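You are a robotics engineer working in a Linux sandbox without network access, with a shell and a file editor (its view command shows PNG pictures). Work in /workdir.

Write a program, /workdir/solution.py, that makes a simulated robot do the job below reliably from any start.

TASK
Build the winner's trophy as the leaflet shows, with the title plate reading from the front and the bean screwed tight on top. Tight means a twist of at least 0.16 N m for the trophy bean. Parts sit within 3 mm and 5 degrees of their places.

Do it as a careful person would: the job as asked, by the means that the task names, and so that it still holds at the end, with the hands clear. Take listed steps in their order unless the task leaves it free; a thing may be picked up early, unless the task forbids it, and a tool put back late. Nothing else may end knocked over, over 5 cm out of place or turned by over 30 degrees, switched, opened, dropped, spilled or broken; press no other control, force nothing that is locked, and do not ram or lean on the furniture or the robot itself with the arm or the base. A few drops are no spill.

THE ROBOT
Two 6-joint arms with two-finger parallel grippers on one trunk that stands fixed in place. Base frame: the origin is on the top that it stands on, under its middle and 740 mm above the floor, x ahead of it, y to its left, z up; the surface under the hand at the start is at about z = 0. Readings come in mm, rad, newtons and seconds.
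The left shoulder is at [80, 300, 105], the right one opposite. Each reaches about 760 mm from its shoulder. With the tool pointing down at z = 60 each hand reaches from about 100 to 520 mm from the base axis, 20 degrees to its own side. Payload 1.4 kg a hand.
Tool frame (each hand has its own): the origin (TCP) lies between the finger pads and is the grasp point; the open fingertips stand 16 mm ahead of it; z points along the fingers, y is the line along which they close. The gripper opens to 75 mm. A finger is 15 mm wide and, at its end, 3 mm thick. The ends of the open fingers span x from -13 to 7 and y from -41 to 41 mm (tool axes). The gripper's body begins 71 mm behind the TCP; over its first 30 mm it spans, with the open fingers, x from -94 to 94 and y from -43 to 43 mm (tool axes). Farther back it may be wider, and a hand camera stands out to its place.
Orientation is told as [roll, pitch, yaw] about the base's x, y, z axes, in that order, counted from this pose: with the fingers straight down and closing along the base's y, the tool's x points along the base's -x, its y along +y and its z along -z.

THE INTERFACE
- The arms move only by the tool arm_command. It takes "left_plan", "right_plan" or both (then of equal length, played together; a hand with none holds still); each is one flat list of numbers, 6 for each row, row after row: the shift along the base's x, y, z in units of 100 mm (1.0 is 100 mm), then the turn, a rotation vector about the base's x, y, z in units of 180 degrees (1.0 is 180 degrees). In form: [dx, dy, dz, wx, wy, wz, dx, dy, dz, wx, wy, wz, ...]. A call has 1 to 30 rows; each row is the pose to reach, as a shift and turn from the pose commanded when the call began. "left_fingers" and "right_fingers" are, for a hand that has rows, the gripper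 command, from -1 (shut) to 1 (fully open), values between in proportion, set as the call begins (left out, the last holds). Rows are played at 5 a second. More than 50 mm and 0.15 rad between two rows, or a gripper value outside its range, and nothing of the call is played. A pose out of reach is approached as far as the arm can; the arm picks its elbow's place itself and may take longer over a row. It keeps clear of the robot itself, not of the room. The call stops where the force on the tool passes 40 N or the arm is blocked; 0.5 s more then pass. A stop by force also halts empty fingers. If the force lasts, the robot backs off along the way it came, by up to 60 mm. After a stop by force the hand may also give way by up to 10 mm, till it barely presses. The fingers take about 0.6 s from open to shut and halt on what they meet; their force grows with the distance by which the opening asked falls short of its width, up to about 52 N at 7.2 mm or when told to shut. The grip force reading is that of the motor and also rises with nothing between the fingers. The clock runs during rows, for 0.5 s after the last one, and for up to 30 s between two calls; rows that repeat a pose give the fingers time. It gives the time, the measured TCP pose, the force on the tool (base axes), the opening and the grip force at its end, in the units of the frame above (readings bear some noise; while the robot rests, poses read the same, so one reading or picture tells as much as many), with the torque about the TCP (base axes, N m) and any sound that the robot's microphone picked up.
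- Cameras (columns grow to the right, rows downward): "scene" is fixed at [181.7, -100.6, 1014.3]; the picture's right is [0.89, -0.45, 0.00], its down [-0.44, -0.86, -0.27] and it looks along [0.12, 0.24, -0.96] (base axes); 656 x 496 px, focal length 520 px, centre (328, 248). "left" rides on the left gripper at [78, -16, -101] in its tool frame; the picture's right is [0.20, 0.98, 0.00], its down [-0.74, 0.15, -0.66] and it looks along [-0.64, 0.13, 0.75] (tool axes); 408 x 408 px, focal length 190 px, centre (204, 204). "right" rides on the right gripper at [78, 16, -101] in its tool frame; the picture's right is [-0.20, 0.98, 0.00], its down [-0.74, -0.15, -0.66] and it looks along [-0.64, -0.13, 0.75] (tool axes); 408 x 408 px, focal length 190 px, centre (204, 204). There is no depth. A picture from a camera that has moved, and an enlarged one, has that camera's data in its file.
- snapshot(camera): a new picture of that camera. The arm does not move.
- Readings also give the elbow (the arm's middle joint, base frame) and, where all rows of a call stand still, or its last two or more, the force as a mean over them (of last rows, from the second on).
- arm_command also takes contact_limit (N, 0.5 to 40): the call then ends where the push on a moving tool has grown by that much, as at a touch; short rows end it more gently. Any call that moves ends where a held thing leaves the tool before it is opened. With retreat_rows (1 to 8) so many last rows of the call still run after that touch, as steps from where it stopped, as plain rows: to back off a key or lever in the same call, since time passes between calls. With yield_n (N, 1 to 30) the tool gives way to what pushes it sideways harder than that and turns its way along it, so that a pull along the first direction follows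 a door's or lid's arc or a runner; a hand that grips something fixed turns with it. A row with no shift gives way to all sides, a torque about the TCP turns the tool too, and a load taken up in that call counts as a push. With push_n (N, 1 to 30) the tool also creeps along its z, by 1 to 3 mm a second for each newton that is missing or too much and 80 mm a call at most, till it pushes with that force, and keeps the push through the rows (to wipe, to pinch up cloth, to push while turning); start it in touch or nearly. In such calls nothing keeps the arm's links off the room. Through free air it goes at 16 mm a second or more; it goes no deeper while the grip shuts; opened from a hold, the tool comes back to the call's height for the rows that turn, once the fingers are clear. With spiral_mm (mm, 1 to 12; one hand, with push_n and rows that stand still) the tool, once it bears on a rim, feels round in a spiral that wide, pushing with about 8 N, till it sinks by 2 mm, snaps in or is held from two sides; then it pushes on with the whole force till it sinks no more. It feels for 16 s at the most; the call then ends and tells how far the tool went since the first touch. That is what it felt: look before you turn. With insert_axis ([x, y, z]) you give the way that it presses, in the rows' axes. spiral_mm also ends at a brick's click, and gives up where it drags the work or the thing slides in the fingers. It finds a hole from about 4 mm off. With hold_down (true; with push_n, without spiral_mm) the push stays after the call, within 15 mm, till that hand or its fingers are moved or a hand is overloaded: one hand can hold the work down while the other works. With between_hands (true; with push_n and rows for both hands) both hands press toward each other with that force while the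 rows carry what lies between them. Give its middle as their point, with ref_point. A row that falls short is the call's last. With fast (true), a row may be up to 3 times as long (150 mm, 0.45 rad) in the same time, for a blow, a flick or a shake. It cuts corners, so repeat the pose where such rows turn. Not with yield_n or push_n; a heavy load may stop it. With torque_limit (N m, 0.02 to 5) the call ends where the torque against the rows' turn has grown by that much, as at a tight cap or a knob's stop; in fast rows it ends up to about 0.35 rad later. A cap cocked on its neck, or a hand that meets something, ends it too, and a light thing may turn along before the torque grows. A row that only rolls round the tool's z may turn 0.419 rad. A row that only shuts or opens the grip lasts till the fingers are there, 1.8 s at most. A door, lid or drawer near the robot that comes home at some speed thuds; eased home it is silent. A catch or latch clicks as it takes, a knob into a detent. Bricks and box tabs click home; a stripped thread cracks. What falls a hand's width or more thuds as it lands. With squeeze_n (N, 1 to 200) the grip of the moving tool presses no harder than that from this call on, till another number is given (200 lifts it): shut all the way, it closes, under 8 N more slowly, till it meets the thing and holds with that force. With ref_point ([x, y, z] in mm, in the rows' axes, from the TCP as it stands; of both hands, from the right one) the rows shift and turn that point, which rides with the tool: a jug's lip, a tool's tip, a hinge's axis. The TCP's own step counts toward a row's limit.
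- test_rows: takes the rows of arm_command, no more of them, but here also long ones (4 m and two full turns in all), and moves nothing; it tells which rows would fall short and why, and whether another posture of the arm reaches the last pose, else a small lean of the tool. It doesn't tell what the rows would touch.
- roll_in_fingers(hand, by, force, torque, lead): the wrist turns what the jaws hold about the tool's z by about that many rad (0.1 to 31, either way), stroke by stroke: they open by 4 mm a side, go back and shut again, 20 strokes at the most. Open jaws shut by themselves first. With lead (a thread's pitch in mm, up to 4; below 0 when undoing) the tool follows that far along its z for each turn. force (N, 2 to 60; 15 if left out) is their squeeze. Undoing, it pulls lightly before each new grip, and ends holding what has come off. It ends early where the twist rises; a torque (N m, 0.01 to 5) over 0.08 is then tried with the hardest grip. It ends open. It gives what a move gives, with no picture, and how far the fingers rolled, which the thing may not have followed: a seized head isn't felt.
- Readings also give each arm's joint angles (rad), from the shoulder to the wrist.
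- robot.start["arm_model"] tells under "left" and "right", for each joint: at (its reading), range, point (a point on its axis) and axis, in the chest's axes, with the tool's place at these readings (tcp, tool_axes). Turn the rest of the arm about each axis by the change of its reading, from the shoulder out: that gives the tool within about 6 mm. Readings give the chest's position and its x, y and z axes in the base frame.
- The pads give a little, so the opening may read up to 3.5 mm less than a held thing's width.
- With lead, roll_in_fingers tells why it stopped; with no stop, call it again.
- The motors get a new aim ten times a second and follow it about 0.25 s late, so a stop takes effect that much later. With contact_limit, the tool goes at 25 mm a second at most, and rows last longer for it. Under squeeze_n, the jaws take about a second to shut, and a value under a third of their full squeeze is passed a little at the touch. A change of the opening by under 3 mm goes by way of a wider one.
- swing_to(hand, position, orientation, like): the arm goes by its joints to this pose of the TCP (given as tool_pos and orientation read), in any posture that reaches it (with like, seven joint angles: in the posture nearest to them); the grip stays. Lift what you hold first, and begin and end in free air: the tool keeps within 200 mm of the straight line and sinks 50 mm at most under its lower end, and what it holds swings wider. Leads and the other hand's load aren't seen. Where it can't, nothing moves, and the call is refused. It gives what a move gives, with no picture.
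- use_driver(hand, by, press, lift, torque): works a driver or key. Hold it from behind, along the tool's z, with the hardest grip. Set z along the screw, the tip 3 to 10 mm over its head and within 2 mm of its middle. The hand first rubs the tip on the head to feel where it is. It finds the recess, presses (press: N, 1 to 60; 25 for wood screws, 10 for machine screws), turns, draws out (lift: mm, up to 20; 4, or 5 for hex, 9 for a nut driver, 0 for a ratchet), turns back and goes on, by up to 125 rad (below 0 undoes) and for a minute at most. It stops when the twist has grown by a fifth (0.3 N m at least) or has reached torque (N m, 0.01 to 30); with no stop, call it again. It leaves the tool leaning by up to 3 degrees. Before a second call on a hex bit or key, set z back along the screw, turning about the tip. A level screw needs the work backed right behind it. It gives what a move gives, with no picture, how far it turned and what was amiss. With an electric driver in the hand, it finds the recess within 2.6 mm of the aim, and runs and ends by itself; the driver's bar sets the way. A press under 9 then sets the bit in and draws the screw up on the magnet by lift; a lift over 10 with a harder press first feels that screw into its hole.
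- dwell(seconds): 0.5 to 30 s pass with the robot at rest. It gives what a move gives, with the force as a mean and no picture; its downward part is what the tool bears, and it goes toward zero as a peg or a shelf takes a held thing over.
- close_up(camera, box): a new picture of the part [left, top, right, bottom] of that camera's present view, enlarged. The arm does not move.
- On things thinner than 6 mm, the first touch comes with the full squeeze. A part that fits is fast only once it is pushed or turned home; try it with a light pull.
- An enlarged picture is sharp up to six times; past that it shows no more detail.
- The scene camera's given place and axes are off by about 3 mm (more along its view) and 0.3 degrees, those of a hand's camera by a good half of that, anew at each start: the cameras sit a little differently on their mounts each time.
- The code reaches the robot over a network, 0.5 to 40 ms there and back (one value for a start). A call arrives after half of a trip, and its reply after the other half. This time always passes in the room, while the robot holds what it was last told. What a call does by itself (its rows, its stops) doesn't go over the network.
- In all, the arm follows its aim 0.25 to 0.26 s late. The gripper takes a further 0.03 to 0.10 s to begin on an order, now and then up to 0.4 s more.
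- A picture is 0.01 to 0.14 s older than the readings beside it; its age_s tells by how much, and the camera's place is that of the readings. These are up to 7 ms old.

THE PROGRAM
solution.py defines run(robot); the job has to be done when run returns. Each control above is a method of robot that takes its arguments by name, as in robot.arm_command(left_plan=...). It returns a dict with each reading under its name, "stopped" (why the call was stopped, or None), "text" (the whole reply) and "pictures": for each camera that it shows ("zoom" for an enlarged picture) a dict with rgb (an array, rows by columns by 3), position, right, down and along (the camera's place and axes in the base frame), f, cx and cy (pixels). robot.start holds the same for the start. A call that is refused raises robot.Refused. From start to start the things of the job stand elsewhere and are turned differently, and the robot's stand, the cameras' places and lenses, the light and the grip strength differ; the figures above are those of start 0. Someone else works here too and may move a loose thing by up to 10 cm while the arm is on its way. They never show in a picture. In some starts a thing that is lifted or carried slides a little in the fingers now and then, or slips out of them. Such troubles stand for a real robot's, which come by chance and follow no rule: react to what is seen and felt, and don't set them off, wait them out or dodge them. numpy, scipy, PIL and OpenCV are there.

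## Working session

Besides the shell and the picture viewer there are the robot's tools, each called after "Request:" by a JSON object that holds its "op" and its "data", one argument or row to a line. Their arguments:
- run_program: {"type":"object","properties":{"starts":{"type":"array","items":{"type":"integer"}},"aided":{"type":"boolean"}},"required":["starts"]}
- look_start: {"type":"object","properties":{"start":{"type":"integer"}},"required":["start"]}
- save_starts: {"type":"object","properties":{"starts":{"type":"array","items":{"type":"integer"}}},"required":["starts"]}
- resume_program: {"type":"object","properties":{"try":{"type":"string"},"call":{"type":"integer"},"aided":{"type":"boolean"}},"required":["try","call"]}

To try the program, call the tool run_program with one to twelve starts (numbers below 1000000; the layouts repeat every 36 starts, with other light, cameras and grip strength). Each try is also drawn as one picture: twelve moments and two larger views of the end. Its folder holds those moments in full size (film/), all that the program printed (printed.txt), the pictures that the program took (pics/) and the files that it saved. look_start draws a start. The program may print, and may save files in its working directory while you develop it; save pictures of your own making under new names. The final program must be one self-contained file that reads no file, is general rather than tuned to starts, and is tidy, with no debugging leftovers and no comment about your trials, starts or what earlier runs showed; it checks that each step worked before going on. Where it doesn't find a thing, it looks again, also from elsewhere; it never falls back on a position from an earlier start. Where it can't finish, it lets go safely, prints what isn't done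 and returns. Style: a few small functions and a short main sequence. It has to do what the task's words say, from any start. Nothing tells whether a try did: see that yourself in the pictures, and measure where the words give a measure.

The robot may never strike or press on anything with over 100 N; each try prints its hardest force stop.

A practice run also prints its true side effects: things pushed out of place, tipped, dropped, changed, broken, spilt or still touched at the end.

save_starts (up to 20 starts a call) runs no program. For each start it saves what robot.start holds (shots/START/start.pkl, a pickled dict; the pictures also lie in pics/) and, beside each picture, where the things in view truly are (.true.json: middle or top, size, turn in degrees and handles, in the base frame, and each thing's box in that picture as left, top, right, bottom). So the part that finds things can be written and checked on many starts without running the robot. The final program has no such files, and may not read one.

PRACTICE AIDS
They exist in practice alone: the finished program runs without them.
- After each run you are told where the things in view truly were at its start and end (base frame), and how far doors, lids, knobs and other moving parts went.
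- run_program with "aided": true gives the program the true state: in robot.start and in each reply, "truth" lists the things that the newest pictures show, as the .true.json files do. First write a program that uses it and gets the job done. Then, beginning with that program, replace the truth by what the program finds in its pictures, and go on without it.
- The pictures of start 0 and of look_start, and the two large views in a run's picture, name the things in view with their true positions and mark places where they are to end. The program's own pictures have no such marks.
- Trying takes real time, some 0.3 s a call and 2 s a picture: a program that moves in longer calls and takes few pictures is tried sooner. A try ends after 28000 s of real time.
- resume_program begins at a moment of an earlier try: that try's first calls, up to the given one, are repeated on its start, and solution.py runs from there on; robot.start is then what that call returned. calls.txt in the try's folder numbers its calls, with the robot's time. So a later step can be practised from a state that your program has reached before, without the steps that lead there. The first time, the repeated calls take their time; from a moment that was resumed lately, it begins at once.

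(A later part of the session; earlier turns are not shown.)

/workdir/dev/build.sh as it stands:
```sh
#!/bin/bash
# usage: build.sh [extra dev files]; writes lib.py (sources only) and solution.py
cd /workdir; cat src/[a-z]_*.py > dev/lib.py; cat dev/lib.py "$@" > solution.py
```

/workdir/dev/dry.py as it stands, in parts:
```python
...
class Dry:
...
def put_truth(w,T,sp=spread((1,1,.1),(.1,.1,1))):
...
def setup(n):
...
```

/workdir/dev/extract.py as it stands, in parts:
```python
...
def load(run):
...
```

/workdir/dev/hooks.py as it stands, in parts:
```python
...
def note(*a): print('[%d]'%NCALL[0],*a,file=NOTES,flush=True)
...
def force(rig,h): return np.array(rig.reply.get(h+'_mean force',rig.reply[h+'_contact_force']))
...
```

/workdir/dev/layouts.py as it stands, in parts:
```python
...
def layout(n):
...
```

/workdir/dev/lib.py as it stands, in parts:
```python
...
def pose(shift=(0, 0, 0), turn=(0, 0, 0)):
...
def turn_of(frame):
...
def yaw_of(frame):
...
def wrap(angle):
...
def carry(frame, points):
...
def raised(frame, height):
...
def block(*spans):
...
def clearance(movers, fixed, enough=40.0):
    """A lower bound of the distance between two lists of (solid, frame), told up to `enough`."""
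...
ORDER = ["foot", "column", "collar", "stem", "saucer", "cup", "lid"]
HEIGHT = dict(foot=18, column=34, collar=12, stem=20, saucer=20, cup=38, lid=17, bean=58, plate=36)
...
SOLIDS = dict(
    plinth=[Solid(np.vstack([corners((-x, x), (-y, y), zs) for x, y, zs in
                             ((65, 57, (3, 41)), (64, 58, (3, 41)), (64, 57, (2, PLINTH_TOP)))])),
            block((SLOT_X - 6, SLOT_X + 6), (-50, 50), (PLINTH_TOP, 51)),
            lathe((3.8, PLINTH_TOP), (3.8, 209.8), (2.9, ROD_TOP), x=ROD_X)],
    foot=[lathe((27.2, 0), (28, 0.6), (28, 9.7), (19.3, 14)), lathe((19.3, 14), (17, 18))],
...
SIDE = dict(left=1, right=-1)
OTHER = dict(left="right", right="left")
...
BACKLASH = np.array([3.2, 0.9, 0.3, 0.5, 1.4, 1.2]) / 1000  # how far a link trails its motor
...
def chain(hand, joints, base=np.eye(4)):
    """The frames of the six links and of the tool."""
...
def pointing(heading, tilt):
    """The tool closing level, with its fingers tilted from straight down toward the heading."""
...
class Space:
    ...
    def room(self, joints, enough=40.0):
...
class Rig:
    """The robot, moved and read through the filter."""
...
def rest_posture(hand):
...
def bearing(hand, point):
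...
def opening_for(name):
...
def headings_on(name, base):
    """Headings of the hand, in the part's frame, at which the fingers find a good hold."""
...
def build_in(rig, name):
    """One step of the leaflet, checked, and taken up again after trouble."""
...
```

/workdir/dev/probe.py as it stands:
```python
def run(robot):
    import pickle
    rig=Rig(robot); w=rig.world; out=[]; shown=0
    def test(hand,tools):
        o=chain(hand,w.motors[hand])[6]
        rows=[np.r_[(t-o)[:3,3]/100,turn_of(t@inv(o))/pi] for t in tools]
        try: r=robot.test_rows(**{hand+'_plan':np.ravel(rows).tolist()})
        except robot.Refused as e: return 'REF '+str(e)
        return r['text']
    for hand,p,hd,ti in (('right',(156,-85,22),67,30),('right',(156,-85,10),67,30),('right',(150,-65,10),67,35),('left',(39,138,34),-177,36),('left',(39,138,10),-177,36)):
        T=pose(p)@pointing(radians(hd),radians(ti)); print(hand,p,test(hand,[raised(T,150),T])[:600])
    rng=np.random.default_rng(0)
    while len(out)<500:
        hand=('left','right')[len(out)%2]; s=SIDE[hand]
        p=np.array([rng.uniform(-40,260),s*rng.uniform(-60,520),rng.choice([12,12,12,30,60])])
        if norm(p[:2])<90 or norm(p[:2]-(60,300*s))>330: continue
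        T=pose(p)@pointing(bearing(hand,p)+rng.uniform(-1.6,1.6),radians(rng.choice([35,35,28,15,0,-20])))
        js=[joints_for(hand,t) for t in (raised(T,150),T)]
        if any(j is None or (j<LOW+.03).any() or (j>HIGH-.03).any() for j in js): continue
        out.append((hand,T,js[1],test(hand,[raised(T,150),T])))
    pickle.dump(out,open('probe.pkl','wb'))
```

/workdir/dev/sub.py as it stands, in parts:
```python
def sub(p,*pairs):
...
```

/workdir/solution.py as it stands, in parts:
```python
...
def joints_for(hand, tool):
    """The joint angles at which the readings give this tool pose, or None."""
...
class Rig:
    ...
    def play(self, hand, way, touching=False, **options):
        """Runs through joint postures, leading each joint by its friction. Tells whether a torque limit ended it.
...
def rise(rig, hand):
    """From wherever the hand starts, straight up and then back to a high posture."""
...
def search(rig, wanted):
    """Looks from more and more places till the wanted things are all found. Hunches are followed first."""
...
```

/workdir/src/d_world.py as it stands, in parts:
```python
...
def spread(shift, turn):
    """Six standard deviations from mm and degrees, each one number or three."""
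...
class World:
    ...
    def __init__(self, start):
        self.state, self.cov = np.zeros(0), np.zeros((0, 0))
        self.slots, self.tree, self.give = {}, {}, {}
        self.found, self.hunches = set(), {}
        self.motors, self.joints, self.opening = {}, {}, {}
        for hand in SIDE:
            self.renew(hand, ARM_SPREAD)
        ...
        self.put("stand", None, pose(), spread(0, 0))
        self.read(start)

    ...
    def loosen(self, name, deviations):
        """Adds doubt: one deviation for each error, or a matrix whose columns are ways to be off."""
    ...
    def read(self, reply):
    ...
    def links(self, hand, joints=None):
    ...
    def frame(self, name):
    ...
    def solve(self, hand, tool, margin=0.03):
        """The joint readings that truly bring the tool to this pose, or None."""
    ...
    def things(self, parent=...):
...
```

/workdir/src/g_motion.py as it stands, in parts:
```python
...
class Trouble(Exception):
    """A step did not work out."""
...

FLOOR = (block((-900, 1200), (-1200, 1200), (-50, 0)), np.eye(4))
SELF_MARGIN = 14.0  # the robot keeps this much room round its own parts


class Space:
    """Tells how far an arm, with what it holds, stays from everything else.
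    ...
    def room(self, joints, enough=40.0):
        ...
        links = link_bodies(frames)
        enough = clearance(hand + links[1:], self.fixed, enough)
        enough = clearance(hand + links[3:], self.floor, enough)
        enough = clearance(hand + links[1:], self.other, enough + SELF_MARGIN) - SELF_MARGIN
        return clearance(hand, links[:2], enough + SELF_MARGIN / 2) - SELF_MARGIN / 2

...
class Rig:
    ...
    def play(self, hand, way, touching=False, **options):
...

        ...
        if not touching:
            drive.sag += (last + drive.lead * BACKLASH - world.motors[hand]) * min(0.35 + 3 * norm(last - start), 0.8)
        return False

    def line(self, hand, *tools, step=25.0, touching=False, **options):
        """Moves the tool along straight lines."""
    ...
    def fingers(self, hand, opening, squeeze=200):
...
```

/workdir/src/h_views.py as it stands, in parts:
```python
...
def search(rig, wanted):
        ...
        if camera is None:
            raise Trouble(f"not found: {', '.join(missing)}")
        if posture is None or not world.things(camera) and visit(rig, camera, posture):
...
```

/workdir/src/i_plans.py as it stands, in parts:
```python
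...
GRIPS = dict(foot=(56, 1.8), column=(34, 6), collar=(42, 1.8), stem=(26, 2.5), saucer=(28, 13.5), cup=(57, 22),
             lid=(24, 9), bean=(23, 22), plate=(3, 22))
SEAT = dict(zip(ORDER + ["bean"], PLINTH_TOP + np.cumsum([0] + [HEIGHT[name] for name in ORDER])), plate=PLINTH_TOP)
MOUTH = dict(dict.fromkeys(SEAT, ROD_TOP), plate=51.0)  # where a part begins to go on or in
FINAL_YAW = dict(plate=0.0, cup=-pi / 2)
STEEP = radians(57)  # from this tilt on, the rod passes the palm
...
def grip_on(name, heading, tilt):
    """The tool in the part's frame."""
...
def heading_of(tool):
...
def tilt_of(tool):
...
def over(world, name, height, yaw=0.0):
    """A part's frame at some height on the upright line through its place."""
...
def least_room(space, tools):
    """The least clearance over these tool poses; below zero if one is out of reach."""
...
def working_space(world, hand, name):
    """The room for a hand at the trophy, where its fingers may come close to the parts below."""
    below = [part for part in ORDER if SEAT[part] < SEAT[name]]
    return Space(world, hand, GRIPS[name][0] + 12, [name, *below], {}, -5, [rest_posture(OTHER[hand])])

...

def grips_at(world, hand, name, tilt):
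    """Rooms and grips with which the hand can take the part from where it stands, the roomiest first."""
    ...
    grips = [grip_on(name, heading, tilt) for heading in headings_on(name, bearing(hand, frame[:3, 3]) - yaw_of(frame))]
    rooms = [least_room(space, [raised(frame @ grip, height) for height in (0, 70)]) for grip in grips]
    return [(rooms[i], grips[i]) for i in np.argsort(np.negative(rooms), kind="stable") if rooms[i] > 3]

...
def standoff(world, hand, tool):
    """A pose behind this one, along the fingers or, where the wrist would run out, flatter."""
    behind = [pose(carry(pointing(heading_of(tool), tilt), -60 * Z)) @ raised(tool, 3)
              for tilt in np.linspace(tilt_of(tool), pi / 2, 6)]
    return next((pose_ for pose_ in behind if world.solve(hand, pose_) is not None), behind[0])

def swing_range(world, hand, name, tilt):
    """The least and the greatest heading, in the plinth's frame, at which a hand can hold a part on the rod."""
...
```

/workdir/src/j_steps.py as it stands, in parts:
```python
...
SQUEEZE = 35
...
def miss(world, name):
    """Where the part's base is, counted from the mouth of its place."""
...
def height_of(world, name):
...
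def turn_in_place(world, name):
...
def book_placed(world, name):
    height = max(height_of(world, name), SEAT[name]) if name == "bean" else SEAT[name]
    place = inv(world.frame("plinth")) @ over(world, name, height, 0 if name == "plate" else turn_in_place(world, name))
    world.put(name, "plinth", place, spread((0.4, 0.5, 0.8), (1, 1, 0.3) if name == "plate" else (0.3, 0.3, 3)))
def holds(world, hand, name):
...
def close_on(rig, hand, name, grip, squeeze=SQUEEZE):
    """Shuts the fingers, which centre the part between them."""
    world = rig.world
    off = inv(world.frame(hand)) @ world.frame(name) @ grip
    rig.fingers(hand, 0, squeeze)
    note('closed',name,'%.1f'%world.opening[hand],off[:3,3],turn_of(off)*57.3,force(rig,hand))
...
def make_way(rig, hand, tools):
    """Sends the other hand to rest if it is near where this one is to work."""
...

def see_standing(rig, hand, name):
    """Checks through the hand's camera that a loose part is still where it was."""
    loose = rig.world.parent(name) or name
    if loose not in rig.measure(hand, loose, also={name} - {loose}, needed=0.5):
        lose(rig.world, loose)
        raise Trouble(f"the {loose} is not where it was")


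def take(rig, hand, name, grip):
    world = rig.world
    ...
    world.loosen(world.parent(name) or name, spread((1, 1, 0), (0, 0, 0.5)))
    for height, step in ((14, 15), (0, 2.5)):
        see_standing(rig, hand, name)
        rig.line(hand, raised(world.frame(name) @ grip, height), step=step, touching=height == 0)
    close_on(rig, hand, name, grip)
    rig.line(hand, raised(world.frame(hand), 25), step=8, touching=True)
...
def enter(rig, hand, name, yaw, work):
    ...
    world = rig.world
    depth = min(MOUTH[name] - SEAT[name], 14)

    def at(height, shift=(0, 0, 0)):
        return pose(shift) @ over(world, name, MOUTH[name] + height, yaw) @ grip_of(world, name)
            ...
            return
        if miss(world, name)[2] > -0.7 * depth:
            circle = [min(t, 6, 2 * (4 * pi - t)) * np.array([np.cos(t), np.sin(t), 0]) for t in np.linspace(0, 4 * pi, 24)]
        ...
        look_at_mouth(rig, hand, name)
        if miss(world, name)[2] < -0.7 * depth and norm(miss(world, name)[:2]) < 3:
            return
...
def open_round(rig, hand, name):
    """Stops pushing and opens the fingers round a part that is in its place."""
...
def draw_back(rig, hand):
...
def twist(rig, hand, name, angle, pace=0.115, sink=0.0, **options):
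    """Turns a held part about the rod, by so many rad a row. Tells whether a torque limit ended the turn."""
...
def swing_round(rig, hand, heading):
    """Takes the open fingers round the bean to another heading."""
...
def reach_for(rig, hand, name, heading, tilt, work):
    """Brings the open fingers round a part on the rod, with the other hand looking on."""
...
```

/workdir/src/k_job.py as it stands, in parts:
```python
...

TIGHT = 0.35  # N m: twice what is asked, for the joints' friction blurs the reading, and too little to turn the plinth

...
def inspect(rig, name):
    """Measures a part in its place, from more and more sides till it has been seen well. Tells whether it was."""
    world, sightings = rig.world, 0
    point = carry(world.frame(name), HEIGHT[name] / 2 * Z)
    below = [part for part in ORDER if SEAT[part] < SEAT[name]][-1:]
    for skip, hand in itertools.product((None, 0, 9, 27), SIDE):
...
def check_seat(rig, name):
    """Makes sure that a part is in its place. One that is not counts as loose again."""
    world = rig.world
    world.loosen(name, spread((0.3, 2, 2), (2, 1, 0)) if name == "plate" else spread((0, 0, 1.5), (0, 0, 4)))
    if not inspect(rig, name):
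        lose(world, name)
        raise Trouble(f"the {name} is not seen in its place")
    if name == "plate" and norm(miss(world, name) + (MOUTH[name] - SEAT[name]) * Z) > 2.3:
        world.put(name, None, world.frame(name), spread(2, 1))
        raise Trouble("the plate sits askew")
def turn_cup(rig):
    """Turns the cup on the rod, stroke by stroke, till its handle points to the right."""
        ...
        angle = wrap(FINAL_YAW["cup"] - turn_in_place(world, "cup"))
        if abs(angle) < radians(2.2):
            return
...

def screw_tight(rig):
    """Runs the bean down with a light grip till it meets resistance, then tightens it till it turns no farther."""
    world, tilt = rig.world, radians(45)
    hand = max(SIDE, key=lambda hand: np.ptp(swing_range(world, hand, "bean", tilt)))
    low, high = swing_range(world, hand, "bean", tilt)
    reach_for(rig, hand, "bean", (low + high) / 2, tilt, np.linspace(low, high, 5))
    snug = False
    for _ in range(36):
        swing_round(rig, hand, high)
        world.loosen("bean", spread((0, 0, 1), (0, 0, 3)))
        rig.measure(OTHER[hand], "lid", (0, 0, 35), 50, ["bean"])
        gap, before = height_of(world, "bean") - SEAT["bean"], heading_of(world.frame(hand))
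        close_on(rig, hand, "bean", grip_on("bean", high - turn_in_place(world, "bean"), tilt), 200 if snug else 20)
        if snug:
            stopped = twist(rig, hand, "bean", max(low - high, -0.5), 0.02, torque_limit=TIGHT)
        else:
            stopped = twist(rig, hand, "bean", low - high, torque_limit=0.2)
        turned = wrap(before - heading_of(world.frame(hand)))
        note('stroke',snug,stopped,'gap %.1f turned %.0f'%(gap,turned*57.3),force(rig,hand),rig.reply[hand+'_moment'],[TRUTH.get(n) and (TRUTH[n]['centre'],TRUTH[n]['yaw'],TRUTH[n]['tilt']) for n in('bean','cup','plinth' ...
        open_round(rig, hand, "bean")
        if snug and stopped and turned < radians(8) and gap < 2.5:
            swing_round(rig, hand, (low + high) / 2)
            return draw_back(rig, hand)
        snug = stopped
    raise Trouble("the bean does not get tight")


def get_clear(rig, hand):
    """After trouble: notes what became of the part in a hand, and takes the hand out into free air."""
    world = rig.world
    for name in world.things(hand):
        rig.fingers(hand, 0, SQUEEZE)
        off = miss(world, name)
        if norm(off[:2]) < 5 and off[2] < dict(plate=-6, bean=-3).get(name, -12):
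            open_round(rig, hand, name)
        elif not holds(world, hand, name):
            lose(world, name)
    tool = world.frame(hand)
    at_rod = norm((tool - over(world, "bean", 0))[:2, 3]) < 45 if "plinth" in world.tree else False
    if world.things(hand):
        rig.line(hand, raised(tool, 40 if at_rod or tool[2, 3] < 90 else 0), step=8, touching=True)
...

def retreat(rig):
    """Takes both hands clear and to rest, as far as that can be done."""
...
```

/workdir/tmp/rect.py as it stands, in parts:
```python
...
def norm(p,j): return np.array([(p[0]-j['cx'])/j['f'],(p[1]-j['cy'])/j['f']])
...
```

```bash
cd /workdir && cat > tmp/ed1.py <<'EOF'
import sys; sys.path.insert(0,'dev')
from sub import sub
sub('src/g_motion.py',
'''SELF_MARGIN = 14.0  # the robot keeps this much room round its own parts
''','''SELF_MARGIN = 14.0  # the robot keeps this much room round its own parts
MOUNTS = [(solid, np.eye(4)) for solid in SOLIDS["stand"][:2] + [block((23, 100), (y - 103, y + 103), (0, 35)) for y in (-300, 300)]]
''',
'''        enough = clearance(hand + links[1:], self.fixed, enough)
''','''        wrist_out = (frames[5] - frames[0])[:2, 3] @ frames[0][:2, 0]  # the arm cannot be steered over its first axis
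        enough = clearance(hand + links[1:], self.fixed, min(enough, wrist_out - 40))
''',
'clearance(hand, links[:2], enough','clearance(hand, links[:2] + MOUNTS, enough',
'''            drive.sag += (last + drive.lead * BACKLASH - world.motors[hand]) * min(0.35 + 3 * norm(last - start), 0.8)
''','''            lag = np.clip(last + drive.lead * BACKLASH - world.motors[hand], -0.04, 0.04)
            drive.sag += lag * min(0.35 + 3 * norm(last - start), 0.8)
''')
sub('src/d_world.py','self.found, self.hunches = set(), {}','self.found, self.hunches, self.grasps = set(), {}, []')
sub('src/i_plans.py',
'''    rooms = [least_room(space, [raised(frame @ grip, height) for height in (0, 70)]) for grip in grips]
''','''    grips = [grip for grip in grips if not failed_before(world, hand, frame @ grip)]
    rooms = [least_room(space, [raised(frame @ grip, height) for height in (0, 70)]) for grip in grips]
''',
'''def grips_at(''','''def failed_before(world, hand, tool):
    """Whether the hand has gone for a part in nearly this pose twice already."""
    return sum(other == hand and norm((tool - old)[:3, 3]) < 25 and norm(turn_of(inv(old) @ tool)) < 0.3
               for other, old in world.grasps) > 1


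def grips_at(''',
'''    below = [part for part in ORDER if SEAT[part] < SEAT[name]]
    return Space(world, hand, GRIPS[name][0] + 12, [name, *below]''','''    close = [part for part in ORDER if SEAT[part] < SEAT[name]] + ["lid"] * (name == "cup")
    return Space(world, hand, GRIPS[name][0] + 12, [name, *close]''',
'''    behind = [pose(carry(pointing(heading_of(tool), tilt), -60 * Z)) @ raised(tool, 3)
              for tilt in np.linspace(tilt_of(tool), pi / 2, 6)]
''','''    behind = [pose(carry(pointing(heading_of(tool), tilt), -distance * Z)) @ raised(tool, 3)
              for distance in (60, 45, 30) for tilt in np.linspace(tilt_of(tool), pi / 2, 6)]
''',
'if world.solve(hand, pose_) is not None), behind[0])','if world.solve(hand, pose_, 0.05) is not None), behind[0])')
sub('src/j_steps.py',
'''    world = rig.world
    make_way(rig, hand, [raised(world.frame(name) @ grip, height) for height in (0, 70)])
''','''    world, over_top = rig.world, max(14, HEIGHT[name] - GRIPS[name][1] + 6)
    world.grasps.append((hand, world.frame(name) @ grip))
    make_way(rig, hand, [raised(world.frame(name) @ grip, height) for height in (0, 70)])
''',
'''    for height, step in ((14, 15), (0, 2.5)):
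        see_standing(rig, hand, name)
        rig.line(hand, raised(world.frame(name) @ grip, height), step=step, touching=height == 0)
''','''    see_standing(rig, hand, name)
    for _ in range(3):
        rig.line(hand, raised(world.frame(name) @ grip, over_top), step=15)
        see_standing(rig, hand, name)
        if norm((world.frame(hand) - world.frame(name) @ grip)[:2, 3]) < 4:
            break
    rig.line(hand, raised(world.frame(name) @ grip, 10), step=8)
    rig.line(hand, world.frame(name) @ grip, step=2.5, touching=True)
''',
'''    depth = min(MOUTH[name] - SEAT[name], 14)
''','''    depth = min(MOUTH[name] - SEAT[name], 14)
    deep = -0.8 * depth if name == "plate" else -0.7 * depth
''',
'if miss(world, name)[2] > -0.7 * depth:','if miss(world, name)[2] > deep:',
'if miss(world, name)[2] < -0.7 * depth and','if miss(world, name)[2] < deep and',
'''    height = max(height_of(world, name), SEAT[name]) if name == "bean" else SEAT[name]
''','''    height = np.clip(height_of(world, name), SEAT[name], SEAT[name] + 6 * (name == "bean"))
''')
s=open('src/k_job.py').read()
a=s.index('def screw_tight'); b=s.index('def retreat')
s=s[:a]+'''def screw_tight(rig):
    """Runs the bean down with a light grip till it meets resistance, then gives it a short stroke with a hard one."""
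    world, tilt = rig.world, radians(45)
    hand = max(SIDE, key=lambda hand: np.ptp(swing_range(world, hand, "bean", tilt)))
    low, high = swing_range(world, hand, "bean", tilt)
    reach_for(rig, hand, "bean", (low + high) / 2, tilt, np.linspace(low, high, 5))
    hard, turns = False, 0.0
    while turns < 6:
        swing_round(rig, hand, high)
        close_on(rig, hand, "bean", grip_on("bean", high - turn_in_place(world, "bean"), tilt), 200 if hard else 20)
        if hard:
            stopped = twist(rig, hand, "bean", -0.25, 0.02, torque_limit=TIGHT)
        else:
            stopped = twist(rig, hand, "bean", low - high, torque_limit=0.2)
            turns += (high - low) / (2 * pi)
        note('stroke',hard,stopped,'turned %.0f'%(wrap(high-heading_of(inv(world.frame('plinth'))@world.frame(hand)))*57.3),force(rig,hand),rig.reply[hand+'_moment'],[TRUTH.get(n) and (TRUTH[n]['centre'],TRUTH[n]['yaw'],TRUTH[n]['tilt']) for n in('bean','cup','plinth')])
        open_round(rig, hand, "bean")
        if hard and stopped:
            swing_round(rig, hand, (low + high) / 2)
            return draw_back(rig, hand)
        hard = stopped or turns > 4.5 and not hard
    raise Trouble("the bean does not get tight")


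def finish_off(rig):
    """Tightens the bean, and turns the cup back if that has dragged it along."""
    world = rig.world
    for _ in range(3):
        screw_tight(rig)
        world.loosen("bean", spread((0, 0, 4), (0, 0, 10)))
        check_seat(rig, "bean")
        if height_of(world, "bean") > SEAT["bean"] + 4:
            raise Trouble("the bean jams before it is down")
        if not inspect(rig, "cup") or abs(wrap(FINAL_YAW["cup"] - turn_in_place(world, "cup"))) < radians(4.5):
            return
        turn_cup(rig)
    screw_tight(rig)


def get_clear(rig, hand):
    """After trouble: notes what became of the part in a hand, and takes the hand out into free air."""
    world = rig.world
    for name in world.things(hand):
        rig.fingers(hand, 0, SQUEEZE)
        off = miss(world, name)
        if norm(off[:2]) < 5 and off[2] < dict(plate=-6, bean=-3).get(name, -12):
            open_round(rig, hand, name)
        elif not holds(world, hand, name):
            (book_placed if norm(off[:2]) < 12 else lose)(world, name)
    tool = world.frame(hand)
    at_rod = norm((tool - over(world, "bean", 0))[:2, 3]) < 45 if "plinth" in world.tree else False
    if world.things(hand):
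        rig.line(hand, raised(tool, 40 if at_rod or tool[2, 3] < 90 else 0), step=8, touching=True)
    elif at_rod or tool[2, 3] < 90:
        rig.fingers(hand, min(world.opening[hand] + 30, 75))
        rig.line(hand, standoff(world, hand, tool) if at_rod else raised(tool, 70), step=10)


'''+s[b:]
open('src/k_job.py','w').write(s)
sub('src/k_job.py',
'TIGHT = 0.35  # N m: twice what is asked, for the joints\' friction blurs the reading, and too little to turn the plinth',
'TIGHT = 0.3  # N m: more than is asked, for the joints\' friction blurs the reading, but too little to turn the plinth',
'''    world, sightings = rig.world, 0
''','''    world, sightings = rig.world, 0
    world.loosen(name, spread((0.3, 2, 2), (2, 1, 0)) if name == "plate" else spread((0, 0, 1.5), (0, 0, 4)))
''',
'''    world.loosen(name, spread((0.3, 2, 2), (2, 1, 0)) if name == "plate" else spread((0, 0, 1.5), (0, 0, 4)))
    if not inspect''','''    if not inspect''',
'''    if name == "plate" and norm(miss(world, name) + (MOUTH[name] - SEAT[name]) * Z) > 2.3:
''','''    if name == "plate" and height_of(world, name) > SEAT[name] + 2.2:
''',
'if abs(angle) < radians(2.2):','if abs(angle) < radians(2):',
'''                screw_tight(rig)
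            return
        except Trouble as trouble:
''','''                finish_off(rig)
            return
        except NotFound:
            raise
        except Trouble as trouble:
''')
sub('src/i_plans.py','FINAL_YAW = dict(plate=0.0, cup=-pi / 2)','FINAL_YAW = dict(plate=0.0, cup=radians(-89))  # tightening the bean drags the cup on a little')
sub('src/g_motion.py','''FLOOR = (''','''class NotFound(Trouble):
    """A thing was looked for from everywhere."""


FLOOR = (''')
sub('src/h_views.py','raise Trouble(f"not found','raise NotFound(f"not found')
EOF
python tmp/ed1.py && cat dev/dry.py | head -90; cat dev/dryall.sh
```

```text
"""kinematic dry run of solution.py's steps: python dev/dry.py N [N ...]"""
import sys,pickle,time,os,glob,traceback; sys.path.insert(0,'/workdir/dev')
import numpy as np
from layouts import layout
np.set_printoptions(precision=2,suppress=True,linewidth=170)
G={}; exec(compile(open('/workdir/dev/lib.py').read(),'/workdir/dev/lib.py','exec'),G); globals().update({k:v for k,v in G.items() if not k.startswith('__')})
VERB=os.environ.get('V'); EV=[]
G.update(note=lambda *a: print(*a) if VERB else None,force=lambda *a:0,TRUTH={},print=lambda *a: EV.append('P:'+str(a[0])),DEBUG=False)
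def fit(view,name,needed=.6):
    return .9 if len(outline(view,name)[0])>=12 else 0.
G['fit']=fit
class Dry:
    class Refused(Exception): pass
    def __init__(s,n):
        s.start=pickle.load(open(f'/workdir/shots/{n}/start.pkl','rb')); s.r={k:v for k,v in s.start.items() if k!='pictures'}; s.t=0; s.pics=0; s.turn=0; s.calls=0; s.worst=(99,)
    def arm_command(s,**k):
        h='left' if 'left_plan' in k else 'right'; rig=s.rig; w=rig.world; rows=np.reshape(k[h+'_plan'],(-1,6)); assert len(rows)<=30; s.t+=len(rows)*.2+.5; s.calls+=1
        old=s.r[h+'_joint angles']; q=rig.drives[h].aim+rig.drives[h].lead*BACKLASH; d=SIDE[h]; s.r[h+'_joint angles']=[-d*q[0],q[1],0,q[2],q[3],d*q[4]+pi/2,-d*q[5]]
        if h+'_fingers' in k:
            o=(k[h+'_fingers']+1)*37.5
            if o==0:
                n=min((n for n in GRIPS if n in w.tree),key=lambda n:norm(carry(w.frame(n),(0,0,GRIPS[n][1]+8))-w.frame(h)[:3,3])); o=GRIPS[n][0]-1
            s.r[h+'_opening']=o
        s.r['stopped']=None
        if 'torque_limit' in k:
            s.turn+=1
            if s.turn>1: s.r['stopped']='torque'; s.r[h+'_joint angles']=old
        return dict(s.r)
    def snapshot(s,camera): s.pics+=1; return dict(pictures={camera:s.start['pictures'][camera]})
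    def close_up(s,camera,box):
        p=s.start['pictures'][camera]; k=p['rgb'].shape[1]/(box[2]-box[0]); s.pics+=1
        return dict(pictures={'zoom':dict(p,f=p['f']*k,cx=(p['cx']-box[0])*k,cy=(p['cy']-box[1])*k)})
def put_truth(w,T,sp=spread((1,1,.1),(.1,.1,1))):
    for n,t in T.items():
        yaw=radians(t['yaw']+(90 if n in('plinth','plate','rest','leaflet') else 0)); F=pose([*t['centre'][:2],8 if n=='plate' else 0],yaw*Z)
        w.put(n,None,F@pose(-10*X) if n=='cup' else F,sp); w.found.add(n)
    if 'rest' in T: w.put('plate','rest',pose(8*Z),spread((.3,.7,.2),(.1,1,.2)))
CUR=['']
def logged(fn,text):
    f=G[fn]
    def g(*a,**k):
        t=text(*a,**k)
        if t: EV.append(t)
        return f(*a,**k)
    G[fn]=g
logged('stand_down',lambda rig,h,n:'relay:'+n); logged('best_stroke',lambda w,a:'cupturn%.0f'%(a*57.3))
logged('lower',lambda rig,h,n,yaw,way:way[-1][0]-SEAT[n]>12 and 'high:%s/%.0f'%(n,way[-1][0]-SEAT[n]))
logged('visit',lambda rig,h,j:'visit:'+CUR[0])
_p=Rig.play
def play(s,hand,way,*a,**k):
    w=s.world
    if not k.get('touching') and not a and sys._getframe(1).f_code.co_name=='travel':
        sp=Space(w,hand,floor=0); m=min(sp.room(j) for x,y in zip([w.joints[hand],*way],way) for j in in_steps(hand,x,y))
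        if m<6:
            j=min((j for x,y in zip([w.joints[hand],*way],way) for j in in_steps(hand,x,y)),key=sp.room); fr=w.links(hand,j); hb=hand_bodies(hand,fr[6],sp.opening); L=link_bodies(fr)
            c={n:clearance(hb+L[1:],w.bodies([n])) for n in w.things() if w.parent(n)!=hand}; c['self']=clearance(hb,L[:2])-7; c['other']=clearance(hb+L[1:],sp.other)-14
            EV.append('tight:%s/%.0f(%s,%s,start %.0f end %.0f)'%(CUR[0],m,min(c,key=c.get),sys._getframe(2).f_code.co_name,sp.room(w.joints[hand]),sp.room(way[-1])))
    return _p(s,hand,way,*a,**k)
Rig.play=play
def setup(n):
    r=Dry(n); rig=r.rig=Rig(r); w=rig.world; put_truth(w,layout(n))
    w.found.add('leaflet')
    for h in SIDE: rise(rig,h)
    return r,rig
if __name__=='__main__':
  for n in map(int,sys.argv[1:]):
    t0=time.time(); EV.clear(); r,rig=setup(n); w=rig.world
    for name in ['plate']+ORDER+['bean']:
        CUR[0]=name
        try:
            if name not in w.tree: raise Trouble('unknown')
            build_in(rig,name)
        except Exception as e:
            tb=traceback.extract_tb(e.__traceback__); EV.append('FAIL:%s:%s@%s'%(name,e,'>'.join(f.name for f in tb[1:5])))
            if VERB: traceback.print_exc()
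            w.put(name,'plinth',inv(w.frame('plinth'))@over(w,name,SEAT[name],FINAL_YAW.get(name,0)),spread(1,1))
            for h in SIDE: rig.play(h,[rest_posture(h)])
    print(n,'sim %.0fs calls %d pics %d cpu %.0fs'%(r.t,r.calls,r.pics,time.time()-t0),' '.join(dict.fromkeys(EV)),flush=True)
#!/bin/bash
cd /workdir; export OMP_NUM_THREADS=1; cat src/[a-z]_*.py > dev/lib.py
timeout 560 python dev/dry.py $(seq 0 2 35) > tmp/d0.txt 2>&1 & timeout 560 python dev/dry.py $(seq 1 2 35) > tmp/d1.txt 2>&1; wait; cat tmp/d0.txt tmp/d1.txt | sort -n
```

```bash
cd /workdir && sed -i 's/timeout 560/timeout 1200/g' dev/dryall.sh && dev/dryall.sh > tmp/dry1.txt 2>&1; cut -c1-260 tmp/dry1.txt
```

```text
0 sim 430s calls 223 pics 103 cpu 32s visit:cup cupturn-90 visit:bean
1 sim 367s calls 187 pics 83 cpu 22s FAIL:foot:unknown@ visit:cup visit:bean
2 sim 430s calls 229 pics 109 cpu 29s visit:cup cupturn145 cupturn13 visit:bean
3 sim 447s calls 232 pics 105 cpu 36s visit:foot visit:cup cupturn-150 cupturn-24 visit:bean
4 sim 404s calls 211 pics 94 cpu 24s visit:cup visit:bean
5 sim 416s calls 211 pics 94 cpu 28s visit:cup visit:bean
6 sim 454s calls 222 pics 100 cpu 41s high:foot/24 visit:foot visit:cup cupturn99 visit:bean
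7 sim 413s calls 211 pics 98 cpu 28s visit:cup visit:bean
8 sim 325s calls 167 pics 77 cpu 24s visit:cup FAIL:bean:unknown@
9 sim 394s calls 204 pics 91 cpu 37s visit:cup visit:bean
10 sim 447s calls 227 pics 98 cpu 38s P:Trouble with the plate: the right arm finds no free way visit:cup relay:lid visit:bean
11 sim 397s calls 206 pics 92 cpu 34s high:foot/66 high:column/48 high:collar/14 visit:cup visit:bean
12 sim 408s calls 209 pics 94 cpu 15s visit:cup visit:bean
13 sim 405s calls 210 pics 95 cpu 17s visit:cup visit:bean
14 sim 365s calls 191 pics 85 cpu 30s visit:cup P:Trouble with the lid: no hand can take the lid FAIL:lid:the lid was tried too often@build_in visit:bean
15 sim 410s calls 211 pics 94 cpu 24s visit:cup visit:bean
16 sim 407s calls 211 pics 95 cpu 21s visit:cup visit:bean
17 sim 422s calls 212 pics 94 cpu 31s P:Trouble with the foot: the right arm finds no free way visit:cup tight:lid/6(other,take,start 40 end 6) visit:bean
18 sim 402s calls 208 pics 94 cpu 24s P:Trouble with the foot: the right arm finds no free way visit:cup visit:bean
19 sim 482s calls 243 pics 108 cpu 33s P:Trouble with the plate: the right arm finds no free way visit:cup cupturn169 tight:cup/1(cup,reach_for,start 40 end 1) cupturn37 visit:bean
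20 sim 433s calls 222 pics 97 cpu 26s visit:plate visit:foot visit:cup cupturn112 visit:bean
21 sim 405s calls 210 pics 94 cpu 24s P:Trouble with the foot: the right arm finds no free way visit:cup visit:bean
22 sim 426s calls 213 pics 92 cpu 26s relay:foot visit:foot FAIL:stem:unknown@ visit:cup relay:bean visit:bean
23 sim 420s calls 222 pics 99 cpu 23s relay:foot visit:cup visit:bean
24 sim 401s calls 210 pics 94 cpu 24s visit:cup visit:bean
25 sim 441s calls 225 pics 101 cpu 32s visit:cup cupturn116 visit:bean
26 sim 433s calls 220 pics 98 cpu 27s visit:foot tight:stem/6(self,take,start -1 end 38) visit:cup cupturn-103 visit:bean
27 sim 448s calls 224 pics 101 cpu 31s visit:cup cupturn121 visit:bean
28 sim 423s calls 213 pics 94 cpu 22s P:Trouble with the foot: the right arm finds no free way visit:cup visit:bean
29 sim 426s calls 221 pics 97 cpu 21s visit:foot visit:cup relay:bean visit:bean
30 sim 472s calls 233 pics 104 cpu 40s high:foot/24 visit:foot P:Trouble with the collar: the left arm finds no free way relay:saucer visit:cup cupturn70 visit:bean
31 sim 422s calls 222 pics 99 cpu 20s relay:saucer tight:saucer/0(self,stand_down,start -10 end 28) visit:cup visit:bean
32 sim 412s calls 212 pics 94 cpu 21s P:Trouble with the foot: the right arm finds no free way visit:cup visit:bean
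33 sim 467s calls 246 pics 114 cpu 38s relay:foot visit:cup cupturn-169 tight:cup/-2(cup,reach_for,start 40 end -2) cupturn-37 visit:bean
34 sim 404s calls 210 pics 94 cpu 22s visit:cup visit:bean
35 sim 418s calls 218 pics 87 cpu 37s visit:plate relay:foot visit:cup visit:bean
```

```bash
cd /workdir && export OMP_NUM_THREADS=1 && cat > tmp/t1.py <<'EOF'
__name__='x'
exec(open('/workdir/dev/dry.py').read())
_r=Space.route
def route(s,a,b,m):
    w=_r(s,a,b,m)
    if w is None: print('no route',s.hand,m,a,b,s.room(a),s.room(b),[ (lambda f:(f[5]-f[0])[:2,3]@f[0][:2,0])(chain(s.hand,j)) for j in (a,b)],sys._getframe(2).f_code.co_name,s.world.joints[OTHER[s.hand]])
    return w
Space.route=route
for n,k in ((17,2),(10,1),(19,1)):
    r,rig=setup(n)
    for name in (['plate']+ORDER)[:k]: build_in(rig,name)
r,rig=setup(14); w=rig.world; print(w.frame('lid')[:3,3])
for h in SIDE:
  for tilt in (45,35,28,22,15,0,-15,-24,-30,-36):
    frame=w.frame('lid'); sp=Space(w,h,opening_for('lid'),['lid'],{},None,[rest_posture(OTHER[h])])
    print(h,tilt,[int(least_room(sp,[raised(frame@grip_on('lid',hd,radians(tilt)),z) for z in (0,70)])) for hd in sorted(headings_on('lid',bearing(h,frame[:3,3])-yaw_of(frame)))])
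EOF
python tmp/t1.py
```

```text
no route right 24.0 [ 0.01 -0.3   1.63  1.01 -0.    0.  ] [ 1.42 -0.93  2.14  1.16 -0.18  0.19] 40.0 25.35735701380034 [np.float64(220.32935395547088), np.float64(67.58951359921164)] watch [-1.18  0.21  1.61  1.14 -0.07  0.38]
no route right 24.0 [ 1.42 -0.93  2.14  1.16 -0.18  0.19] [ 0.21 -0.01  2.05  0.48 -0.    0.  ] 27.551974276590926 22.856820192956064 [np.float64(67.58951359921164), np.float64(305.63497161965824)] take [-1.17  0.18  1.54  1.24 -0.07  0.4 ]
no route right 12.0 [ 1.42 -0.93  2.14  1.16 -0.18  0.19] [ 0.21 -0.01  2.05  0.48 -0.    0.  ] 27.551974276590926 22.856820192956064 [np.float64(67.58951359921164), np.float64(305.63497161965824)] take [-1.17  0.18  1.54  1.24 -0.07  0.4 ]
no route right 24.0 [ 0.02 -0.3   1.63  1.01  0.   -0.  ] [ 1.45 -0.93  2.13  1.16 -0.2   0.21] 40.0 26.658826949110562 [np.float64(219.85681971961728), np.float64(68.36125934532218)] watch [-1.18  0.21  1.61  1.14 -0.07  0.38]
no route right 12.0 [ 0.02 -0.3   1.63  1.01  0.   -0.  ] [ 1.45 -0.93  2.13  1.16 -0.2   0.21] 40.0 26.658826949110562 [np.float64(219.85681971961728), np.float64(68.36125934532218)] watch [-1.18  0.21  1.61  1.14 -0.07  0.38]
no route right 24.0 [-0.6 -0.3  1.4  1.  -0.  -0. ] [ 1.45 -0.93  2.13  1.16 -0.2   0.21] 40.0 26.65882694911079 [np.float64(196.99019450293997), np.float64(68.36125934532218)] watch [-1.18  0.21  1.61  1.14 -0.07  0.38]
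no route right 24.0 [ 0.02 -0.3   1.63  1.01 -0.   -0.  ] [ 1.45 -0.93  2.14  1.16 -0.2   0.21] 40.0 26.60094928568489 [np.float64(219.62526320580545), np.float64(68.78090081695922)] watch [-1.18  0.21  1.61  1.14 -0.07  0.38]
no route right 12.0 [ 0.02 -0.3   1.63  1.01 -0.   -0.  ] [ 1.45 -0.93  2.14  1.16 -0.2   0.21] 40.0 26.60094928568489 [np.float64(219.62526320580545), np.float64(68.78090081695922)] watch [-1.18  0.21  1.61  1.14 -0.07  0.38]
no route right 24.0 [-0.6 -0.3  1.4  1.  -0.  -0. ] [ 1.45 -0.93  2.14  1.16 -0.2   0.21] 40.0 26.600949285685104 [np.float64(196.99019450293997), np.float64(68.78090081695922)] watch [-1.18  0.21  1.61  1.14 -0.07  0.38]
[ 138. -384.    0.]
left 45 [-99, -99, -99, -99, -99, -99, -99, -99, -99, -99, -99, -99, -99, -99, -99, -99, -99, -99, -99]
left 35 [-99, -99, -99, -99, -99, -99, -99, -99, -99, -99, -99, -99, -99, -99, -99, -99, -99, -99, -99]
left 28 [-99, -99, -99, -99, -99, -99, -99, -99, -99, -99, -99, -99, -99, -99, -99, -99, -99, -99, -99]
left 22 [-99, -99, -99, -99, -99, -99, -99, -99, -99, -99, -99, -99, -99, -99, -99, -99, -99, -99, -99]
left 15 [-99, -99, -99, -99, -99, -99, -99, -99, -99, -99, -99, -99, -99, -99, -99, -99, -99, -99, -99]
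left 0 [-99, -99, -99, -99, -99, -99, -99, -99, -99, -99, -99, -99, -99, -99, -99, -99, -99, -99, -99]
left -15 [-99, -99, -99, -99, -99, -99, -99, -99, -99, -99, -99, -99, -99, -99, -99, -99, -99, -99, -99]
left -24 [-99, -99, -99, -99, -99, -99, -99, -99, -99, -99, -99, -99, -99, -99, -99, -99, -99, -99, -99]
left -30 [-99, -99, -99, -99, -99, -99, -99, -99, -99, -99, -99, -99, -99, -99, -99, -99, -99, -99, -99]
left -36 [-99, -99, -99, -99, -99, -99, -99, -99, -99, -99, -99, -99, -99, -99, -99, -99, -99, -99, -99]
right 45 [-99, -99, -99, -99, -99, -99, -99, -99, -66, -99, -66, -99, -99, -99, -99, -99, -99, -99, -99]
right 35 [-99, -99, -99, -99, -99, -30, -47, -44, -74, -78, -74, -44, -47, -30, -99, -99, -99, -99, -99]
right 28 [-99, -99, -99, -99, -20, -28, -33, -55, -70, -73, -70, -55, -33, -28, -20, -99, -99, -99, -99]
right 22 [-99, -99, -99, -17, -18, -24, -34, -52, -63, -62, -63, -52, -34, -24, -18, -17, -99, -99, -99]
right 15 [-99, -99, -22, -11, -15, -17, -32, -45, -49, -53, -60, -45, -32, -17, -15, -11, -22, -99, -99]
right 0 [-46, -26, -17, -13, -11, -12, -18, -19, -30, -40, -44, -42, -20, -12, -10, -12, -17, -26, -46]
right -15 [-42, -31, -20, -18, -11, -7, -3, -9, -18, -18, -23, -27, -26, -11, -10, -18, -20, -31, -42]
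right -24 [-99, -33, -22, -17, -16, -8, -1, -5, -4, -5, -9, -14, -18, -9, -3, -17, -22, -33, -99]
right -30 [-99, -31, -21, -19, -18, -9, -1, -99, -99, -99, -99, -99, -11, -17, -2, -10, -21, -31, -99]
right -36 [-99, -28, -23, -23, -19, -99, -99, -99, -99, -99, -99, -99, -99, -99, -16, -5, -22, -28, -99]
```

```bash
cd /workdir && export OMP_NUM_THREADS=1 && cat > tmp/t2.py <<'EOF'
__name__='x'
exec(open('/workdir/dev/dry.py').read())
C=[]
for n in range(36):
    r=Dry(n); rig=r.rig=Rig(r); w=rig.world; put_truth(w,layout(n))
    for name in ORDER+['bean']:
        if name not in w.tree: continue
        p=w.frame(name)[:3,3]
        if min(norm(p[:2]-(60,300*s)) for s in(1,-1))>200 and norm(p[:2])>160: continue
        c=[]
        for h in SIDE:
            sp=Space(w,h,opening_for(name),[name],{},None,[rest_posture(OTHER[h])])
            for tilt in (35,28,15,0,-15,-24,-30):
                for hd in headings_on(name,bearing(h,p)-yaw_of(w.frame(name))):
                    T=w.frame(name)@grip_on(name,hd,radians(tilt)); c.append((least_room(sp,[raised(T,z) for z in (0,70)]),h,tilt,T))
        c.sort(key=lambda x:-x[0]); print(n,name,p[:2],[(int(x[0]),x[1][0],x[2]) for x in c[:4]],flush=True)
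        if c[0][0]<13: C+=[(n,name,*x) for x in c[:26] if x[0]>-25]
pickle.dump(C,open('/workdir/tmp/cands.pkl','wb')); print(len(C))
EOF
python tmp/t2.py
```

```text
0 saucer [ 133. -138.] [(20, 'l', 35), (20, 'l', 35), (20, 'l', 35), (20, 'l', 35)]
0 cup [234.09 209.18] [(20, 'l', 35), (20, 'l', 35), (20, 'l', 35), (20, 'l', 35)]
1 cup [121.05 161.05] [(20, 'r', 35), (20, 'r', 35), (20, 'r', 28), (20, 'r', -24)]
2 foot [ 156. -133.] [(20, 'l', 35), (20, 'l', 35), (20, 'l', 35), (20, 'l', 28)]
2 saucer [107.  98.] [(20, 'l', 35), (20, 'l', 35), (20, 'l', 35), (20, 'l', 35)]
3 saucer [ 128. -173.] [(20, 'l', 35), (19, 'l', 28), (17, 'l', 28), (16, 'l', 35)]
3 cup [130.45  49.61] [(20, 'l', 35), (20, 'l', 28), (20, 'l', 28), (20, 'l', 28)]
5 collar [ 182. -221.] [(20, 'r', -15), (20, 'r', -15), (20, 'r', -15), (20, 'r', -24)]
5 cup [209.66 241.42] [(20, 'l', 28), (20, 'l', 28), (20, 'l', 15), (20, 'l', 15)]
6 foot [ 32. 136.] [(9, 'l', -15), (9, 'r', -30), (9, 'r', -30), (8, 'l', -24)]
6 lid [ 242. -264.] [(20, 'l', 35), (20, 'r', 35), (20, 'r', 35), (20, 'r', 35)]
7 foot [ 176. -218.] [(20, 'l', 35), (20, 'l', -30), (20, 'r', -24), (20, 'r', -30)]
7 column [ 127. -123.] [(20, 'l', 35), (20, 'l', 35), (20, 'l', 28), (20, 'l', 28)]
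7 saucer [142. -15.] [(20, 'l', 35), (20, 'l', 35), (20, 'l', 35), (20, 'l', 35)]
8 lid [ 214. -210.] [(20, 'l', 35), (20, 'l', 35), (20, 'l', 35), (20, 'l', 28)]
9 foot [  60. -145.] [(10, 'r', -30), (9, 'r', -24), (9, 'l', 35), (9, 'l', 28)]
9 saucer [ 22. 117.] [(20, 'l', 28), (20, 'l', 28), (20, 'l', 28), (20, 'l', 0)]
10 saucer [ 153. -145.] [(20, 'l', 35), (20, 'l', 28), (20, 'l', 28), (20, 'l', 28)]
10 lid [ 111. -435.] [(18, 'r', -24), (18, 'r', -24), (13, 'r', -24), (11, 'r', -24)]
11 stem [135. 199.] [(15, 'l', -30), (11, 'l', -24), (9, 'l', -30), (9, 'l', -30)]
12 column [91. 70.] [(20, 'l', 35), (20, 'l', 28), (20, 'l', 28), (20, 'l', -15)]
12 bean [ 222. -349.] [(20, 'r', 35), (20, 'r', 35), (20, 'r', 28), (20, 'r', 28)]
13 foot [  66. -104.] [(20, 'l', 0), (20, 'l', -15), (20, 'l', -15), (20, 'l', -24)]
13 column [207. 427.] [(20, 'l', 35), (20, 'l', 35), (20, 'l', 35), (20, 'l', 35)]
13 stem [113. 151.] [(20, 'l', -24), (20, 'l', -24), (20, 'r', 35), (20, 'r', 35)]
13 saucer [ 212. -294.] [(20, 'r', 28), (20, 'r', 28), (20, 'r', 15), (20, 'r', 15)]
14 cup [197.02 181.7 ] [(20, 'l', 28), (20, 'l', 28), (20, 'l', 28), (20, 'l', 15)]
14 lid [ 138. -384.] [(-1, 'r', -24), (-1, 'r', -30), (-2, 'r', -30), (-3, 'r', -15)]
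15 stem [135.  60.] [(20, 'l', 35), (20, 'l', 35), (20, 'l', 35), (20, 'l', 35)]
15 lid [ 219. -329.] [(20, 'r', 35), (20, 'r', 35), (20, 'r', 28), (20, 'r', 28)]
16 saucer [  49. -143.] [(20, 'r', -24), (19, 'r', -15), (19, 'r', -30), (16, 'l', -30)]
17 column [202. 393.] [(20, 'l', 35), (20, 'l', 35), (20, 'l', 35), (20, 'l', 28)]
17 lid [ 144. -232.] [(3, 'r', -30), (2, 'r', -24), (2, 'l', -30), (0, 'l', 35)]
18 saucer [ 123. -149.] [(20, 'l', 35), (20, 'l', 35), (20, 'l', 28), (20, 'l', 28)]
19 foot [ 201. -209.] [(20, 'l', 28), (20, 'l', 28), (20, 'l', 28), (20, 'r', 35)]
19 cup [214.48 226.7 ] [(20, 'l', 15), (20, 'l', 0), (20, 'l', 0), (20, 'l', 0)]
21 cup [126.35 122.99] [(20, 'l', 35), (20, 'l', 28), (20, 'l', 15), (20, 'l', 15)]
21 lid [ 135. -146.] [(20, 'l', 35), (20, 'l', 35), (20, 'l', 28), (20, 'l', 28)]
22 foot [ 174. -331.] [(8, 'r', -30), (6, 'r', -24), (5, 'r', -30), (5, 'r', -30)]
22 lid [  59. -170.] [(4, 'r', -24), (1, 'l', 35), (0, 'r', -24), (-2, 'r', -15)]
23 lid [132. -34.] [(20, 'l', 28), (20, 'l', 28), (20, 'l', 28), (20, 'l', 28)]
24 column [243. 222.] [(20, 'l', 35), (20, 'l', 15), (20, 'l', 0), (20, 'l', 0)]
24 stem [171. 192.] [(20, 'l', 28), (20, 'l', 28), (20, 'l', 0), (20, 'l', 0)]
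24 saucer [127. -39.] [(20, 'l', 28), (20, 'l', 28), (20, 'l', 28), (20, 'l', 15)]
25 column [203. 202.] [(20, 'l', 35), (20, 'l', 35), (20, 'l', 35), (20, 'l', 28)]
25 cup [214.99 418.65] [(20, 'l', 35), (20, 'l', 35), (20, 'l', 35), (20, 'l', 28)]
25 lid [ 170. -413.] [(20, 'r', 35), (20, 'r', 28), (20, 'r', 28), (20, 'r', 15)]
26 column [  84. -147.] [(20, 'l', 35), (20, 'l', 35), (20, 'r', -24), (16, 'r', -24)]
26 stem [112.  10.] [(20, 'l', 35), (20, 'l', 35), (20, 'l', 35), (20, 'l', 28)]
26 saucer [ 142. -431.] [(20, 'r', -15), (17, 'r', -24), (17, 'r', 0), (17, 'r', -15)]
26 bean [ 233. -281.] [(20, 'r', 35), (20, 'r', 28), (20, 'r', 28), (20, 'r', 15)]
27 foot [ 257. -327.] [(20, 'r', 35), (20, 'r', 35), (20, 'r', 35), (20, 'r', 35)]
27 saucer [  95. -106.] [(20, 'l', 35), (20, 'l', 28), (20, 'l', 28), (20, 'l', 28)]
27 cup [119.75   6.73] [(20, 'l', 0), (20, 'r', 28), (20, 'r', 28), (20, 'r', 0)]
28 saucer [ 153. -174.] [(20, 'l', 35), (20, 'l', 35), (20, 'l', 35), (20, 'r', 0)]
28 cup [212.66 245.42] [(20, 'l', 28), (20, 'l', 28), (20, 'l', 15), (20, 'l', 15)]
29 foot [ 147. -156.] [(20, 'l', 35), (20, 'l', 35), (20, 'l', 28), (20, 'l', 28)]
29 bean [ 257. -295.] [(20, 'r', 35), (20, 'r', 35), (20, 'r', 28), (20, 'r', 28)]
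30 foot [140. -62.] [(20, 'l', 35), (20, 'l', 35), (20, 'l', 35), (20, 'l', 35)]
30 saucer [101. 159.] [(20, 'r', 35), (18, 'r', 35), (15, 'r', 28), (14, 'r', 28)]
31 foot [ 113. -136.] [(20, 'l', 35), (20, 'l', 35), (20, 'l', 35), (20, 'l', 28)]
31 saucer [ 168. -283.] [(4, 'r', -24), (0, 'r', -24), (-5, 'r', -24), (-5, 'r', -24)]
32 column [208. 193.] [(20, 'l', 35), (20, 'l', 35), (20, 'l', 35), (20, 'l', 35)]
32 stem [115.  33.] [(20, 'l', 35), (20, 'l', 35), (20, 'l', 35), (20, 'l', 35)]
32 lid [  59. -104.] [(20, 'l', 35), (20, 'l', 35), (20, 'l', 35), (20, 'l', 28)]
33 foot [ 201. -346.] [(20, 'r', -15), (20, 'r', -15), (20, 'r', -15), (20, 'r', -15)]
33 column [ 70. -77.] [(20, 'l', -15), (20, 'r', 35), (20, 'r', 35), (20, 'r', 28)]
33 stem [79. 60.] [(20, 'l', 35), (20, 'l', 35), (20, 'l', 35), (20, 'l', 28)]
34 column [ 98. 144.] [(20, 'l', -15), (20, 'l', -24), (20, 'l', -24), (20, 'r', 35)]
34 lid [ 220. -361.] [(20, 'r', 35), (20, 'r', 35), (20, 'r', 35), (20, 'r', 35)]
35 foot [ 144. -425.] [(20, 'r', -24), (18, 'r', -24), (18, 'r', -24), (17, 'r', -30)]
182
```

```bash
cd /workdir && python - <<'EOF'
import pickle,base64,zlib
C=pickle.load(open('tmp/cands.pkl','rb'))
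C=[(n,name,float(r),h,t,T.round(4).tolist()) for n,name,r,h,t,T in C]
open('dev/probe.py','w').write('C='+repr(C)+'''
def run(robot):
    import re
    rig=Rig(robot); w=rig.world
    for h in SIDE: rise(rig,h)
    for h in SIDE: rig.play(h,[rest_posture(h)])
    last=None; line=''
    for n,name,r,h,t,T in C:
        T=np.array(T)
        if (n,name)!=last:
            print(line); line='%d %s: '%(n,name); last=(n,name)
            for k in SIDE: rig.fingers(k,opening_for(name))
        o=rig.drives[h].command; a=w.joints[h]; b=joints_for(h,raised(T,70))
        tools=[chain(h,a+(b-a)*s)[6] for s in np.linspace(0,1,12)[1:]]+[T]
        rows=[np.r_[(x-o)[:3,3]/100,turn_of(x@inv(o))/pi] for x in tools]
        rep=robot.test_rows(**{h+'_plan':np.ravel(rows).tolist()}); txt=rep['text']
        m=re.search(r'short: row ([\\d, ]+) \\(row \\d+: (the arm would|joint|.{8}).*?short by ([\\d.]+)',txt)
        line+='%d%s%d:%s '%(r,h[0],t,'ok' if not m else '['+m.group(1).replace(' ','')+m.group(2)[0]+m.group(3)[:-2]+']')
        if m: keys=(list(rep),txt)
    print(line); print(keys)
''')
EOF
dev/build.sh dev/probe.py; sed -i '1,/^def run(robot):/{/^ *note(/d}' solution.py; echo ok
```

```text
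ok
```

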